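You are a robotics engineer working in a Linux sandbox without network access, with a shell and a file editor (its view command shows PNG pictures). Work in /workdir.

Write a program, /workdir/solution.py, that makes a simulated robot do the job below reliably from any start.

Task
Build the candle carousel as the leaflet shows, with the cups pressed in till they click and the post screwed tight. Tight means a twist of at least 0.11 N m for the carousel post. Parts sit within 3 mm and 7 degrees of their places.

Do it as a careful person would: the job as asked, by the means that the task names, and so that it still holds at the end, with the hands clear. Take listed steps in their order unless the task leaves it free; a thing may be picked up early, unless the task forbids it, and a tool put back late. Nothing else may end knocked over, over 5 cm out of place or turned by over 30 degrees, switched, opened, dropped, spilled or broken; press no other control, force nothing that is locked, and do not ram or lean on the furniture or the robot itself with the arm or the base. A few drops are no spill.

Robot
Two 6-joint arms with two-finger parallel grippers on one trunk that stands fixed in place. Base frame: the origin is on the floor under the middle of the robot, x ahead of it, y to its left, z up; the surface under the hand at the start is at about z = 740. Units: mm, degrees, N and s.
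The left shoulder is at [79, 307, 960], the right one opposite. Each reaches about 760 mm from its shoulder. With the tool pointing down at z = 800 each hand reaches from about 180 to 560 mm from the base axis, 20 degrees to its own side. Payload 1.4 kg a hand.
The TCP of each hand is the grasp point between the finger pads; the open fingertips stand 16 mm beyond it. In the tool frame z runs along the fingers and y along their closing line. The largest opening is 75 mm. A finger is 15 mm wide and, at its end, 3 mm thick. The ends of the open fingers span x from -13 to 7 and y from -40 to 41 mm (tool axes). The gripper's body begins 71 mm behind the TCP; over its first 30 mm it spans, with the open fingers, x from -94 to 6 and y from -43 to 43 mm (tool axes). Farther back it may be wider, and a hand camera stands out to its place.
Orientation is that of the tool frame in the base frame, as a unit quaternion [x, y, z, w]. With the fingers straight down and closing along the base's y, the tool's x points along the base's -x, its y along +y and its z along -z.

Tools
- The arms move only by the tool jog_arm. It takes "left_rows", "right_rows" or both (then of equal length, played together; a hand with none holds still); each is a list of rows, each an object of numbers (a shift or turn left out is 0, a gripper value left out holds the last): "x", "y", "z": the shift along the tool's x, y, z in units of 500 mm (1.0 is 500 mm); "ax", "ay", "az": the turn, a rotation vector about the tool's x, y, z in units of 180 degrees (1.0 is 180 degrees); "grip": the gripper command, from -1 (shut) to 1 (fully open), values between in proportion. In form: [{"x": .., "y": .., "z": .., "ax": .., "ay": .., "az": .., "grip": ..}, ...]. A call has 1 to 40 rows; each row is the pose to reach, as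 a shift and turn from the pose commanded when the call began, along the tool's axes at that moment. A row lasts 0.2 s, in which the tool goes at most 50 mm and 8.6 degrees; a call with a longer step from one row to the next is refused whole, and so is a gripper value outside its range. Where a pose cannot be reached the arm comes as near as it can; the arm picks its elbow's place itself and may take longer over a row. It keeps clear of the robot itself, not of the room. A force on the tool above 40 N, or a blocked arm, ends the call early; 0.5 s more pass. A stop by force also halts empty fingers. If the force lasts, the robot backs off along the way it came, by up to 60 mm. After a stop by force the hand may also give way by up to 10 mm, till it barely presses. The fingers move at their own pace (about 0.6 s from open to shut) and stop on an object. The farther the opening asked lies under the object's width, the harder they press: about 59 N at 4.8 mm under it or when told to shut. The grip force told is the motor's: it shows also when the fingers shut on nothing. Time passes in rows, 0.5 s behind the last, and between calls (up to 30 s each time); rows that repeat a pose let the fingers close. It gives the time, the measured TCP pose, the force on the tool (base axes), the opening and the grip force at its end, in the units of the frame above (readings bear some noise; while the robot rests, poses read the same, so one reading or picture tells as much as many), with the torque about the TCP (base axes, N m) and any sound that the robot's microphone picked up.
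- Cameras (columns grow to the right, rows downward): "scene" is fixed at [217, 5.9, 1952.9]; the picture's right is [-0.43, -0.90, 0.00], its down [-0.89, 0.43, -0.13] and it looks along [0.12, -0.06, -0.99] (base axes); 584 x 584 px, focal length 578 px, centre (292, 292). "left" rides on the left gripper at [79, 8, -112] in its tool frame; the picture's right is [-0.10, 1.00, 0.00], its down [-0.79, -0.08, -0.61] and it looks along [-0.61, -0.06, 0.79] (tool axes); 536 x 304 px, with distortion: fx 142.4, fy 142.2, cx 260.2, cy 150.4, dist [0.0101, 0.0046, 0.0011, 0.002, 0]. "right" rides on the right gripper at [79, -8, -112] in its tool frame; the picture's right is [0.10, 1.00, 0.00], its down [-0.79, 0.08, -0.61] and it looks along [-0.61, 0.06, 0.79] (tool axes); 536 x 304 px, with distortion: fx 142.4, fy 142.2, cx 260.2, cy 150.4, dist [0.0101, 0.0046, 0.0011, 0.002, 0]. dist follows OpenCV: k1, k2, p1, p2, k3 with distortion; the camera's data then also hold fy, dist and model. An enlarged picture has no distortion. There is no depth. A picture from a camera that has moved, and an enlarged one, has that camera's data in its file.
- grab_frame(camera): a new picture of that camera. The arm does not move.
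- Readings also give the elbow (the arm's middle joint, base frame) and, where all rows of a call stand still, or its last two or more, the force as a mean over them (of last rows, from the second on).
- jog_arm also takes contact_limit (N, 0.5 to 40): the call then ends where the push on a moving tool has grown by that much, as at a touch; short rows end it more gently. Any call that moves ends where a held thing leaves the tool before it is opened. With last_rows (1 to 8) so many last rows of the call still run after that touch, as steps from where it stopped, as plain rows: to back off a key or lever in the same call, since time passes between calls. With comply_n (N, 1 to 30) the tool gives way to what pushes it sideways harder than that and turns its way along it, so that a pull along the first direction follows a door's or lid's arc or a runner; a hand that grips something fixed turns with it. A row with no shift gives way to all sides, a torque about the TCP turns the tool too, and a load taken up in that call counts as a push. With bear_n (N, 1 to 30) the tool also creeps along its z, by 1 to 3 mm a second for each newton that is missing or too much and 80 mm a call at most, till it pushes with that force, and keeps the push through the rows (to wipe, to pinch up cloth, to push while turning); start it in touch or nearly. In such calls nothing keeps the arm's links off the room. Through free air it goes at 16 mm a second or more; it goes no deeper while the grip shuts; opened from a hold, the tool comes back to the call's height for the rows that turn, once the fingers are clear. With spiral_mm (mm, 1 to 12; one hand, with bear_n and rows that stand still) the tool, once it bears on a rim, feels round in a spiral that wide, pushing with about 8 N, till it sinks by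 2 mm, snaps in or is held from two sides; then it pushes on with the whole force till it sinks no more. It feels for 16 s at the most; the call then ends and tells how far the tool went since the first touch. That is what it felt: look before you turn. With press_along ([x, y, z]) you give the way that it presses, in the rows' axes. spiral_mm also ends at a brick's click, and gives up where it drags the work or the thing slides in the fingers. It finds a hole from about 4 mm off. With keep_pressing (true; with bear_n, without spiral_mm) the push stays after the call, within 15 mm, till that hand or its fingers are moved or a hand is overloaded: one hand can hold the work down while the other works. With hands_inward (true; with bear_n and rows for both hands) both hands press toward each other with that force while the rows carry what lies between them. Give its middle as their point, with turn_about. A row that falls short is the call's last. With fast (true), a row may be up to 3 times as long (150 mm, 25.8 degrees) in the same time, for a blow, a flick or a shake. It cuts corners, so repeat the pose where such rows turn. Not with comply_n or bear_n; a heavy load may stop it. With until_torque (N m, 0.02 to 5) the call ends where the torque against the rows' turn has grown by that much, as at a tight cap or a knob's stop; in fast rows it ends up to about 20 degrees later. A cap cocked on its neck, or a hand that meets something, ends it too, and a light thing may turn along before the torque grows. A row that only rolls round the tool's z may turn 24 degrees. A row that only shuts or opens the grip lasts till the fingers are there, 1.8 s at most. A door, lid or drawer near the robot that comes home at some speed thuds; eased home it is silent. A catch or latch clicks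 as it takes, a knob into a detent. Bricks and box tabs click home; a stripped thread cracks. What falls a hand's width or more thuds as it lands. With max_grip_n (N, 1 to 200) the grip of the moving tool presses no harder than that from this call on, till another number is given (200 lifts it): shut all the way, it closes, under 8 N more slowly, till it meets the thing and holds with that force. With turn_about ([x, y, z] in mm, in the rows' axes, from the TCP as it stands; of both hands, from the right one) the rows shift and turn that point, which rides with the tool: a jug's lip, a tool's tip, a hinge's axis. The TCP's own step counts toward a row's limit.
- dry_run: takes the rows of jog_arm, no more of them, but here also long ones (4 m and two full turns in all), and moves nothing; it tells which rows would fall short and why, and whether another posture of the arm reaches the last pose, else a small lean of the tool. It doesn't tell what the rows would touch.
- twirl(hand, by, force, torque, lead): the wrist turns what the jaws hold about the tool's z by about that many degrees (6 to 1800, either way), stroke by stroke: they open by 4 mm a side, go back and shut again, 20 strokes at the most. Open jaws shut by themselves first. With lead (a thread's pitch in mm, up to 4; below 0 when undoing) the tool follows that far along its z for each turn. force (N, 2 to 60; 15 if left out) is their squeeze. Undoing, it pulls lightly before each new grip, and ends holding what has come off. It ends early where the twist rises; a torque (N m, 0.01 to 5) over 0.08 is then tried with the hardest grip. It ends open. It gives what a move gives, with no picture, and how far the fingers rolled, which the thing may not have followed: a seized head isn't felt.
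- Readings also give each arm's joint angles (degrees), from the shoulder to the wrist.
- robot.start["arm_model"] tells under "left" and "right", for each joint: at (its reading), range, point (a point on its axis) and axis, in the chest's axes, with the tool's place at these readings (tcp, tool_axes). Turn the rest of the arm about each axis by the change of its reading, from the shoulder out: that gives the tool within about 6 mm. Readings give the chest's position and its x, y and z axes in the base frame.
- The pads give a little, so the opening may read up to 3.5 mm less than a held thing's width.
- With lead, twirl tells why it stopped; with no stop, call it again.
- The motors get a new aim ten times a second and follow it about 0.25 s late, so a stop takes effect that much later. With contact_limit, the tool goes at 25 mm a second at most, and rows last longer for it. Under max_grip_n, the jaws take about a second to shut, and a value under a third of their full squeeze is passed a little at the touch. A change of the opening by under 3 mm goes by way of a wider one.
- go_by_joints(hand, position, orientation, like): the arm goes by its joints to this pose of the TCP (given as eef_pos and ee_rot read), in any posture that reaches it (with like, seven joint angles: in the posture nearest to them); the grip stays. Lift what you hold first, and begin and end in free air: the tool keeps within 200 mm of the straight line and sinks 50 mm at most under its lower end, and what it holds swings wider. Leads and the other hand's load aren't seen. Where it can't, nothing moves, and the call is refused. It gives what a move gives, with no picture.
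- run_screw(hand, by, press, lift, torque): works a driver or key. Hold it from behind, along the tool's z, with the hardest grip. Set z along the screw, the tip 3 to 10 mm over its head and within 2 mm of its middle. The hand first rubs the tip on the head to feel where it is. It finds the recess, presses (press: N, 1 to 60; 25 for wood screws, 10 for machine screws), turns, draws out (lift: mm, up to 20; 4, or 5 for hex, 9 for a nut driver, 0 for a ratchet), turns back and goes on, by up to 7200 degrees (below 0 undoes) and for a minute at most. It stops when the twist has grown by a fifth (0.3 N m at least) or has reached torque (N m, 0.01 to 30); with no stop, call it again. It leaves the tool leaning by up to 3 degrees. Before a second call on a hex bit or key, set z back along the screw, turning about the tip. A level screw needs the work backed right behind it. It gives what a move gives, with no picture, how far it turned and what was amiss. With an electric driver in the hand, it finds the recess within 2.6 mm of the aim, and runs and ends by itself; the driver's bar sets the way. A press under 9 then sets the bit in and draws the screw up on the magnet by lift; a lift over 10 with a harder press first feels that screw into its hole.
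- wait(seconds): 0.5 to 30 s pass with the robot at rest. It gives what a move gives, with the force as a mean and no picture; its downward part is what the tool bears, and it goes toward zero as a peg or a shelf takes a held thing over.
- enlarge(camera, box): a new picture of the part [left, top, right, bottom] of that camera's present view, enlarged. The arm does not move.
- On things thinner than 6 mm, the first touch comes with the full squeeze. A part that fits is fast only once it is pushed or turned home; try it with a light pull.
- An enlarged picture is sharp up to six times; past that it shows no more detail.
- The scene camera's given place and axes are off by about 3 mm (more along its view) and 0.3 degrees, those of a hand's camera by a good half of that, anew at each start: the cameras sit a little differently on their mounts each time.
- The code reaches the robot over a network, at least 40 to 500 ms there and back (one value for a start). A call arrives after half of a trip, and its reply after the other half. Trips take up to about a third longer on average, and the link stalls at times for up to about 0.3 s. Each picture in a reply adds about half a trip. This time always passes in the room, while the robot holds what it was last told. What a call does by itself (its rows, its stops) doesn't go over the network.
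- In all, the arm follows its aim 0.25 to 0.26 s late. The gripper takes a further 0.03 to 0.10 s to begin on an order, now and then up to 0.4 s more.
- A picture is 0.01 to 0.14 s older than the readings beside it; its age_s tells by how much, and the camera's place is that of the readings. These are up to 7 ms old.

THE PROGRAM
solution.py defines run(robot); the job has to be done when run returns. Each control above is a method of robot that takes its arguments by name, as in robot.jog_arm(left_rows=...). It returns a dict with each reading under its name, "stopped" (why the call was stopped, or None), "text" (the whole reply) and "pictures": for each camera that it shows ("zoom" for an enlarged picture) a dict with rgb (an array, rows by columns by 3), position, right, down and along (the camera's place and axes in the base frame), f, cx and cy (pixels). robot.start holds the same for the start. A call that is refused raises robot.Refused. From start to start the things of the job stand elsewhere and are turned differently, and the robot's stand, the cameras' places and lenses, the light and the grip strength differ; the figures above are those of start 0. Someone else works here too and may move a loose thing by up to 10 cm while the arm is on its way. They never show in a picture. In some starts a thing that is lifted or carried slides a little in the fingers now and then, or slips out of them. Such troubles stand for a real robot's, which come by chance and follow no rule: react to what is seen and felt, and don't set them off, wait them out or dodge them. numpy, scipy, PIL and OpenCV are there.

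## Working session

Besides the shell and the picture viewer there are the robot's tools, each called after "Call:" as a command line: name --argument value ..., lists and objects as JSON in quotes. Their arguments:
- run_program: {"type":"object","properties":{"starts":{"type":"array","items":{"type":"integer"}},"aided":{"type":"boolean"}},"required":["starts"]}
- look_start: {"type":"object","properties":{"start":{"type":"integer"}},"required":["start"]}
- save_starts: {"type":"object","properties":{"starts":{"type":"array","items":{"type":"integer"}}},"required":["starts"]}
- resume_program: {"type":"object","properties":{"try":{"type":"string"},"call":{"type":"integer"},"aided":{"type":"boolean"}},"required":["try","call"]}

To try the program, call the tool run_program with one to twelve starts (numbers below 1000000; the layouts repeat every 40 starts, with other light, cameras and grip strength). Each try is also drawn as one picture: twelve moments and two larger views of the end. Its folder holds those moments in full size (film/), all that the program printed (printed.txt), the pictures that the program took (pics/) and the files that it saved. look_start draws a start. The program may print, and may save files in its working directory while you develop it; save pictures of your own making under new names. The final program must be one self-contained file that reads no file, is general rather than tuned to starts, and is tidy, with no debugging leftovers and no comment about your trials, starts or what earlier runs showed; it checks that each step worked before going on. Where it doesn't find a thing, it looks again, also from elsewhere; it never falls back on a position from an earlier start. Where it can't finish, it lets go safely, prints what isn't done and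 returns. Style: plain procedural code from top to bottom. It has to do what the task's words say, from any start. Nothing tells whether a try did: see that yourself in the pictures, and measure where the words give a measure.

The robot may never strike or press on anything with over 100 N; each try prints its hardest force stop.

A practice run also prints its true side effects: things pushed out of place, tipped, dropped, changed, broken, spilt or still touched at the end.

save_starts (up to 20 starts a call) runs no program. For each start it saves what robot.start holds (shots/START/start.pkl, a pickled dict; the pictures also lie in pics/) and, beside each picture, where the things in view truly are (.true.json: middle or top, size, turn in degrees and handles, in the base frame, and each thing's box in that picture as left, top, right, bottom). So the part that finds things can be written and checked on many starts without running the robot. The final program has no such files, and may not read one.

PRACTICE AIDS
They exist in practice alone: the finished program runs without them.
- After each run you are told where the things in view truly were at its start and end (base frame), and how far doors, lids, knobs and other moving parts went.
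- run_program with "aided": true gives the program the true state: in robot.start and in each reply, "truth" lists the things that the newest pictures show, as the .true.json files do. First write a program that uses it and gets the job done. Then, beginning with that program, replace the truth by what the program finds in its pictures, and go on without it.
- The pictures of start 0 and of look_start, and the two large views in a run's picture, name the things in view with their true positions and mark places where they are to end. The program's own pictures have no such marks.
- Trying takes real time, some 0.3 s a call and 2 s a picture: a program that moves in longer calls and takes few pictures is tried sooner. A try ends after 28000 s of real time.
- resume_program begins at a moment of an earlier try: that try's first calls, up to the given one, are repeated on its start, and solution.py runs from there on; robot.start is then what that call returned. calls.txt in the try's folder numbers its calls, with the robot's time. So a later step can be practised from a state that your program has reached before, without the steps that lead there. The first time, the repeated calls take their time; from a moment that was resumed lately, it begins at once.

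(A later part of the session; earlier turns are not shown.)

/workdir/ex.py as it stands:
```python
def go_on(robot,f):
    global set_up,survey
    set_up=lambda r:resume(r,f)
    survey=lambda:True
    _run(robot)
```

View /tmp/m.png

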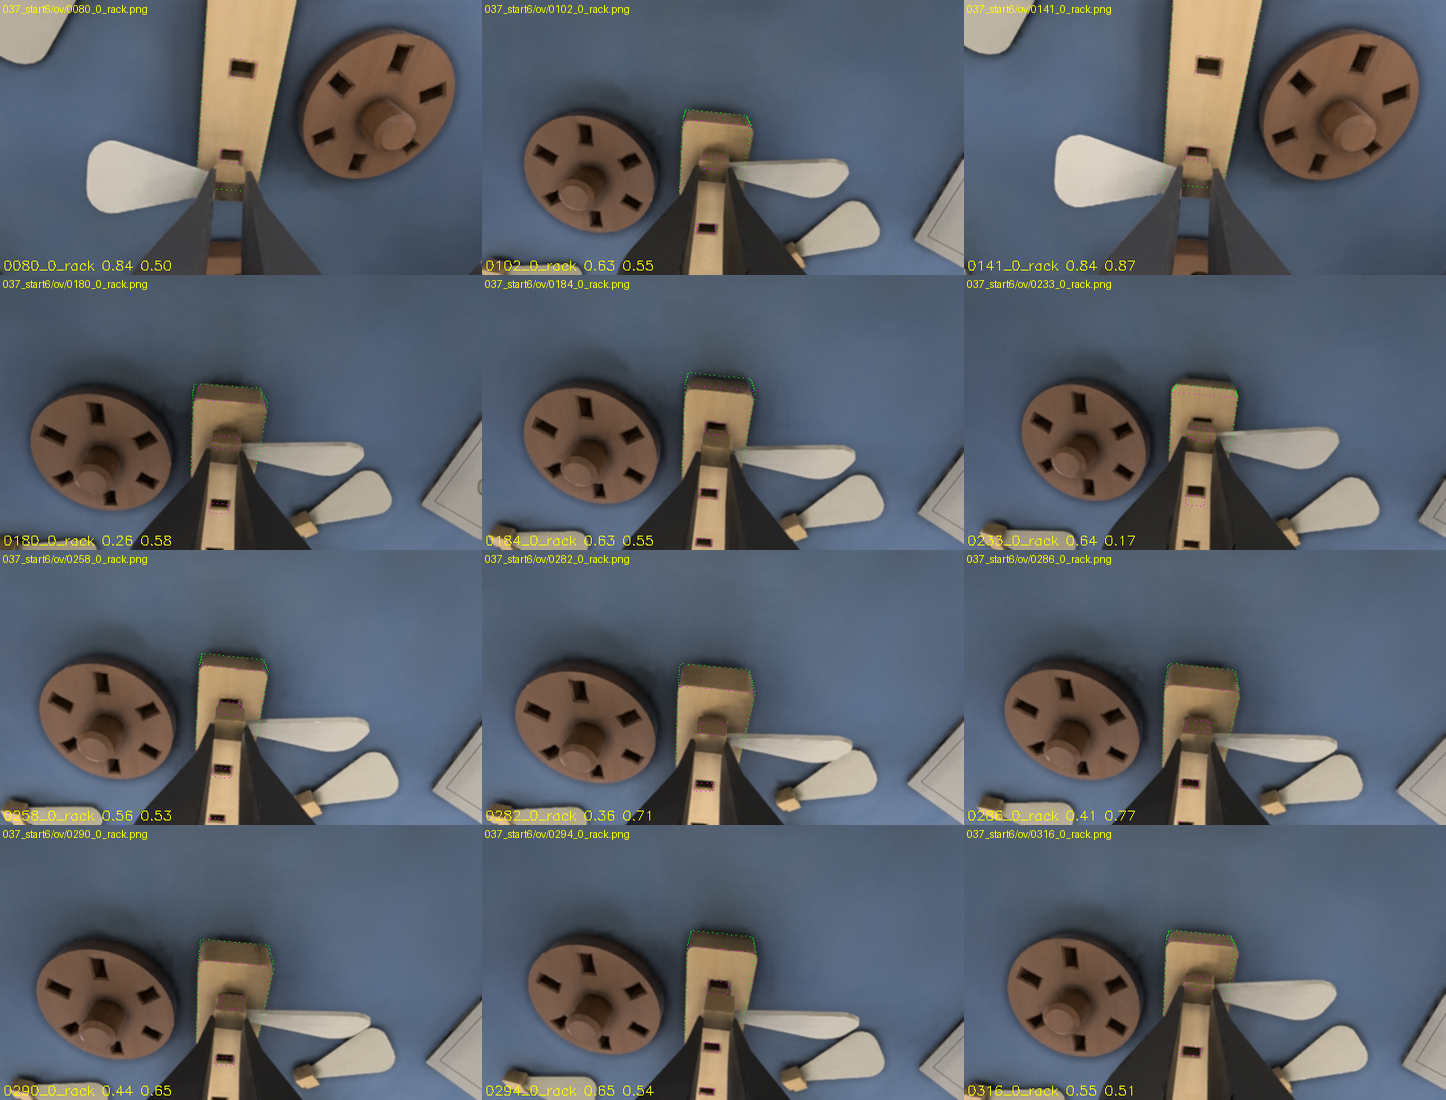

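```bash
cd /workdir && wc -l src/*.py && cat build.sh && ls
```

```text
   139 src/1_geometry.py
   156 src/2_models.py
   271 src/3_vision.py
   301 src/4_arm.py
   313 src/5_survey.py
   372 src/6_plan.py
   472 src/7_hands.py
   156 src/8_job.py
  2180 total
#!/bin/bash
# build.sh [dev [experiment.py]]
cd /workdir
if [ "$1" = dev ]; then cat src/[0-9]*.py dev.py ${2:+ex.py $2} > solution.py; else cat src/[0-9]*.py | grep -v "# DEV$" > solution.py; fi
python -m py_compile solution.py && wc -l solution.py
__pycache__
build.sh
bund.py
dev.py
e1.py
e10.py
e11.py
e1b.py
e2.py
e20.py
e21.py
e3.py
e4.py
e5.py
e6.py
e7.py
e8.py
e9.py
ed.py
ex.py
lg.sh
lib0.py
mont.py
off.py
old
pics
plot.py
runs
shape.py
shots
sim.py
sm.sh
solution.py
src
start0
tr.py
v
vis0.py
x1.py
x2.py
x3.py
```

```bash
cd /workdir && cat src/1_geometry.py src/2_models.py
```

```text
"""Build the candle carousel: post, four cups, four candles, hub and six vanes.

Poses are 4x4 matrices in the base frame; units are mm, degrees and N.
"""
import cv2
import numpy as np
from numpy.linalg import inv, norm
from scipy.optimize import least_squares
from scipy.sparse.csgraph import dijkstra
from scipy.spatial import ConvexHull
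from scipy.spatial.transform import Rotation

TABLE = 740.0
HANDS = ("left", "right")
SIDE = {"left": 1.0, "right": -1.0}
X, Y, Z = 0, 1, 2

state = {}      # the robot, its last readings and what is known about each arm
things = []     # everything found on the table
dice = np.random.default_rng(0)


class Trouble(Exception):
    """A step did not work out."""


# ---------------------------------------------------------------- geometry

def shift(x=0.0, y=0.0, z=0.0):
    xyz = np.stack(np.broadcast_arrays(x, y, z), -1)
    pose = np.tile(np.eye(4), xyz.shape[:-1] + (1, 1))
    pose[..., :3, 3] = xyz
    return pose


def turn(axis, degrees):
    angle = np.radians(degrees)
    i, j = (axis + 1) % 3, (axis + 2) % 3
    pose = np.tile(np.eye(4), np.shape(angle) + (1, 1))
    pose[..., i, i] = pose[..., j, j] = np.cos(angle)
    pose[..., j, i] = np.sin(angle)
    pose[..., i, j] = -np.sin(angle)
    return pose


def pose_of(rotation, position):
    pose = shift(*position)
    pose[:3, :3] = rotation
    return pose


def put(pose, points):
    """The points of a frame, seen from the frame in which its pose is given."""
    return np.asarray(points) @ np.swapaxes(pose[..., :3, :3], -1, -2) + pose[..., None, :3, 3]


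def as_step(pose):
    """A pose as shift and rotation vector."""
    return np.r_[pose[:3, 3], Rotation.from_matrix(pose[:3, :3]).as_rotvec(degrees=True)]


def from_step(step):
    return pose_of(Rotation.from_rotvec(step[3:], degrees=True).as_matrix(), step[:3])


def yaw_of(pose):
    return np.degrees(np.arctan2(pose[..., 1, 0], pose[..., 0, 0]))


def tilt_of(pose):
    return np.degrees(np.arccos(np.clip(pose[..., 2, 2], -1, 1)))


def raised(tools, height):
    """Tool poses this far back on their way down, which is as steep as the gap between the fingers allows."""
    closing = tools[..., :3, Y]
    way = np.eye(3)[Z] - closing * closing[..., Z:]
    return shift(*np.moveaxis(way * height / (norm(way, axis=-1, keepdims=True) + 1e-9), -1, 0)) @ tools


def wrap(degrees, period=360.0):
    return (degrees + period / 2) % period - period / 2


def grid(*axes):
    """All combinations of the given values, as one flat array for each."""
    return [a.ravel() for a in np.meshgrid(*axes, indexing="ij")]


# ---------------------------------------------------------------- kinematics

JOINT_LOW = np.array([-148.0, -88, 2, -88, 2, -118])
JOINT_HIGH = np.array([173.0, 118, 175, 88, 178, 118])
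UPPER_ARM, FOREARM, ELBOW_OFFSET, WRIST = 264.0, 245.0, 60.0, 74.0
FLANGE = shift(166.3, 0, -44) @ turn(Y, 90)


def arm_root(hand):
    return shift(60, 300 * SIDE[hand], 960) @ shift(*state[hand]["root"])


def links(hand, joints):
    """The frames of upper arm, forearm, wrist and tool."""
    s = SIDE[hand]
    q = np.moveaxis(np.asarray(joints, float), -1, 0)
    upper = arm_root(hand) @ turn(Z, -s * q[0]) @ shift(20) @ turn(Y, q[1])
    fore = upper @ shift(z=UPPER_ARM) @ turn(Y, q[2] - 90)
    wrist = fore @ shift(FOREARM, 0, ELBOW_OFFSET) @ turn(Y, q[3])
    tool = wrist @ shift(WRIST) @ turn(Z, s * (q[4] - 90)) @ turn(X, -s * q[5]) @ FLANGE
    return upper, fore, wrist, tool


def pointing(azimuth, lean):
    """The tool turned this way about the vertical, its fingers leaning forward from straight down."""
    return turn(Z, azimuth) @ turn(Y, 180 - lean)


def tool_at(hand, joints):
    return links(hand, joints)[3]


def joints_for(hand, tool):
    """Joint angles for tool poses; NaN where the arm is too short."""
    s = SIDE[hand]
    centre = inv(arm_root(hand)) @ tool @ inv(FLANGE)
    bearing = np.degrees(np.arctan2(centre[..., 1, 3], centre[..., 0, 3]))
    m = turn(Z, -bearing) @ centre
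    pitch = np.arctan2(-m[..., 2, 0], m[..., 0, 0])
    out = m[..., 0, 3] - 20 - WRIST * np.cos(pitch)
    up = m[..., 2, 3] + WRIST * np.sin(pitch)
    fore = np.hypot(FOREARM, ELBOW_OFFSET)
    cosine = (out ** 2 + up ** 2 - UPPER_ARM ** 2 - fore ** 2) / (2 * UPPER_ARM * fore)
    bend = np.arccos(np.where(abs(cosine) < 1, cosine, np.nan))
    shoulder = np.arctan2(out, up) - np.arctan2(fore * np.sin(bend), UPPER_ARM + fore * np.cos(bend))
    elbow = bend + np.arctan2(ELBOW_OFFSET, FOREARM)
    swing = np.arcsin(np.clip(m[..., 1, 0], -1, 1))
    roll = np.arctan2(-m[..., 1, 2], m[..., 1, 1])
    return np.degrees(np.stack([-s * np.radians(bearing), shoulder, elbow, pitch - shoulder - elbow + np.pi / 2,
                                np.pi / 2 + s * swing, -s * roll], -1))


# ---------------------------------------------------------------- shapes of the things

def ring(radius, z=0.0, count=24):
    angle = np.arange(count) * 2 * np.pi / count
    return np.c_[radius * np.cos(angle), radius * np.sin(angle), np.full(count, z)]


def lathe(*profile, count=24):
    return np.vstack([ring(radius, z, count) for radius, z in profile])


def oblong(half_x, half_y, z=0.0):
    return np.array([[half_x, half_y, z], [-half_x, half_y, z], [-half_x, -half_y, z], [half_x, -half_y, z]], float)


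def slab(xs, ys, zs):
    return np.column_stack(grid(xs, ys, zs)).astype(float)


def make_model(solids, holes=(), step=1.2):
    """A shape of convex solids (corners, colour) and holes in the first one, with points sampled along all edges.

    A hole is its outline on top and, if it is chamfered, the outline below the chamfer.
    """
    edges, planes = [], []
    for number, (corners, _) in enumerate(solids):
        hull = ConvexHull(corners)
        planes.append(np.unique(hull.equations.round(5), axis=0))
        for face, (vertices, neighbours) in enumerate(zip(hull.simplices, hull.neighbors)):
            for k, other in enumerate(neighbours):
                first, second = hull.equations[[face, other], :3]
                if other > face and first @ second < 0.99999:
                    edges.append(np.r_[corners[np.delete(vertices, k)].ravel(), first, second, number])
    for hole in holes:
        for outline in hole:
            for start, end, top in zip(outline, np.roll(outline, -1, 0), hole[0]):
                facing = np.array([0, 0, 1.0]) if np.all(start == top) else np.cross(top - start, end - start)
                edges.append(np.r_[start, end, np.tile(facing / norm(facing), 2), -1])
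    edges = np.array(edges)
    length = norm(edges[:, 3:6] - edges[:, :3], axis=1)
    count = np.maximum(1, np.round(length / step)).astype(int)
    where = np.concatenate([(np.arange(n) + 0.5) / n for n in count])[:, None]
    each = np.repeat(edges, count, 0)
    span = each[:, 3:6] - each[:, :3]
    corners = np.vstack([solid[0] for solid in solids])
    middle = (corners.min(0) + corners.max(0)) / 2
    return dict(solids=solids, holes=holes, planes=planes, corners=corners, middle=middle,
                radius=norm(corners - middle, axis=1).max(), point=each[:, :3] + where * span,
                along=span / norm(span, axis=1, keepdims=True), first=each[:, 6:9], second=each[:, 9:12],
                solid=each[:, 12].astype(int), length=np.repeat(length / count, count))


def vane_solids():
    """Block, peg and pitched blade; the origin is under the block, x runs along the blade."""
    block = np.vstack([oblong(7.35, 5.35, z) for z in (0, 18)]
                      + [oblong(a, b, z) for z in (0.65, 17.35) for a, b in ((8, 5.35), (7.35, 6))])
    peg = np.vstack([oblong(6, 3.5), oblong(6, 3.5, -10.5), oblong(4.8, 2.3, -12)])
    arc = np.radians([0, 22, 44, 66, 88, 105])
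    half = np.vstack([[8, 5.2], np.c_[60 + 12 * np.cos(arc), 6.4 + 12 * np.sin(arc)]])
    blade = [(x, side * y, z) for x, y in half for side in (-1, 1) for z in (-1.2, 1.2)]
    return [(block, "wood"), (peg, "wood"), (put(BLADE, blade), "white")]


def finger_solids(opening):
    """The two fingers in the tool frame, each as a tip and a root."""
    tip = slab((-6, 4.7), (0.25, 2.5), [16]), slab((-8, 6.3), (0.25, 3), [14])
    middle = slab((-29, 6.3), (0.7, 7.4), [-12])
    root = slab((-75, 6.2), (2.3, 26), [-55])
    return [(np.vstack(part) * [1, side, 1] + [0, side * opening / 2, 0], "dark")
            for part in ((*tip, middle), (middle, root)) for side in (-1, 1)]


def holes_at(seats, *outlines):
    return [[put(seat, outline) for outline in outlines] for seat in seats]


def moved(solids, pose):
    return [(put(pose, corners), colour) for corners, colour in solids]


BLADE = shift(z=11) @ turn(X, 35)
BASE_HEIGHT = 20.0
CUP_HOLES = turn(Z, 90.0 * np.arange(4)) @ shift(62.2)
SOCKETS = turn(Z, 60.0 * np.arange(6)) @ shift(32)
DROOP = shift(0.7, 0, 0.3) @ turn(Y, 5)      # how a vane hangs in its socket
RACKED_CANDLES = shift(40.0 * np.arange(4) - 90, 0, 8)
RACKED_POST = shift(85, 0, 8)
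RACK_END = 149.6                             # half the length of the vanes' rack

CANDLE = [(lathe((6.25, 0), (6.25, 65), (1.5, 74)), "red")]
POST = [(lathe((10, 14.5), (10, 159), (8, 161)), "wood"), (lathe((12.3, 0), (13, 0.7), (13, 12.5), (11, 14.5)), "brass"),
        (lathe((3, 161), (3, 193), (2, 194), count=12), "steel")]
CANDLE_RACK = [(slab((-114.6, 114.6), (-29.8, 29.8), (0, 27.6)), "wood")]
RACK_HOLES = holes_at(RACKED_CANDLES, ring(8.1, 19.6)) + holes_at([RACKED_POST], ring(14.8, 19.6))
MODELS = {
    "base": make_model([(lathe((90, -BASE_HEIGHT), (90, -0.7), (89.3, 0), count=96), "brown"),
                        (lathe((3.7, 0), (3.7, 11.5), (3, 12.3), count=16), "steel")],
                       holes_at(CUP_HOLES, ring(9.45), ring(8.28, -1.3)), 2.0),
    "post": make_model(POST, step=2.5),
    "cup": make_model([(lathe((10.41, 0), (10.41, 15.45), (9.9, 15.95), count=36), "brass"),
                       (lathe((17.9, 0), (17.9, -0.8), (10.3, -6), count=48), "brass"),
                       (lathe((7.9, -6), (7.9, -11), (7, -12)), "brass")], [[ring(8.23, 15.95), ring(6.77, 14.1)]]),
    "candle": make_model(CANDLE),
    "hub": make_model([(lathe((44, -17), (44, 0), count=48), "brown"), (lathe((11, 0), (11, 24), (8, 27)), "brown")],
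                      holes_at(SOCKETS, oblong(7.45, 4.95), oblong(6.2, 3.65, -1.3))),
    "vane": make_model(vane_solids()),
    "candle rack": make_model(CANDLE_RACK, RACK_HOLES, 3),
    "full rack": make_model(CANDLE_RACK + moved(POST, RACKED_POST)
                            + [solid for seat in RACKED_CANDLES for solid in moved(CANDLE, seat)], RACK_HOLES, 3),
    "vane rack": make_model([(slab((-RACK_END, RACK_END), (-19.8, 19.8), (0, 25.6)), "wood")],
                            holes_at(shift(50.0 * np.arange(6) - 125, 0, 25.6), oblong(4.2, 6.6)), 3),
    "carousel": make_model([(lathe((90, -BASE_HEIGHT), (82, 85)), "brown"), (lathe((106, 164), (106, 208)), "white")],
                           step=30),
    "leaflet": make_model([(np.vstack([slab((0, 300), (-215, 215), [0]), slab((150, 160), (-215, 215), [265])]),
                            "white")], step=8),
}


def add_thing(kind, pose, on=None):
    """A thing is done when it sits in its seat, and fast when it is screwed or clicked in."""
    things.append(dict(kind=kind, pose=pose, on=on, seat=None, done=False, fast=False, unsure=False,
                       moves=0, failures=0, views=[]))
    return things[-1]


def all_of(kind):
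    return [thing for thing in things if thing["kind"] == kind]


def with_riders(thing):
    """A thing and all that it carries."""
    return [thing] + [rider for other in things if other["on"] is thing for rider in with_riders(other)]


def relocate(thing, pose):
    change = pose @ inv(thing["pose"])
    for rider in with_riders(thing):
        rider["pose"] = change @ rider["pose"]


def root_of(thing):
    return root_of(thing["on"]) if thing["on"] else thing


def middle_of(thing):
    return put(thing["pose"], [MODELS[thing["kind"]]["middle"]])[0]


def others(*left_out):
    return [thing for thing in things if not any(thing is one for one in left_out)]


def apart_from(thing):
    return others(*with_riders(thing)) if thing else things
```

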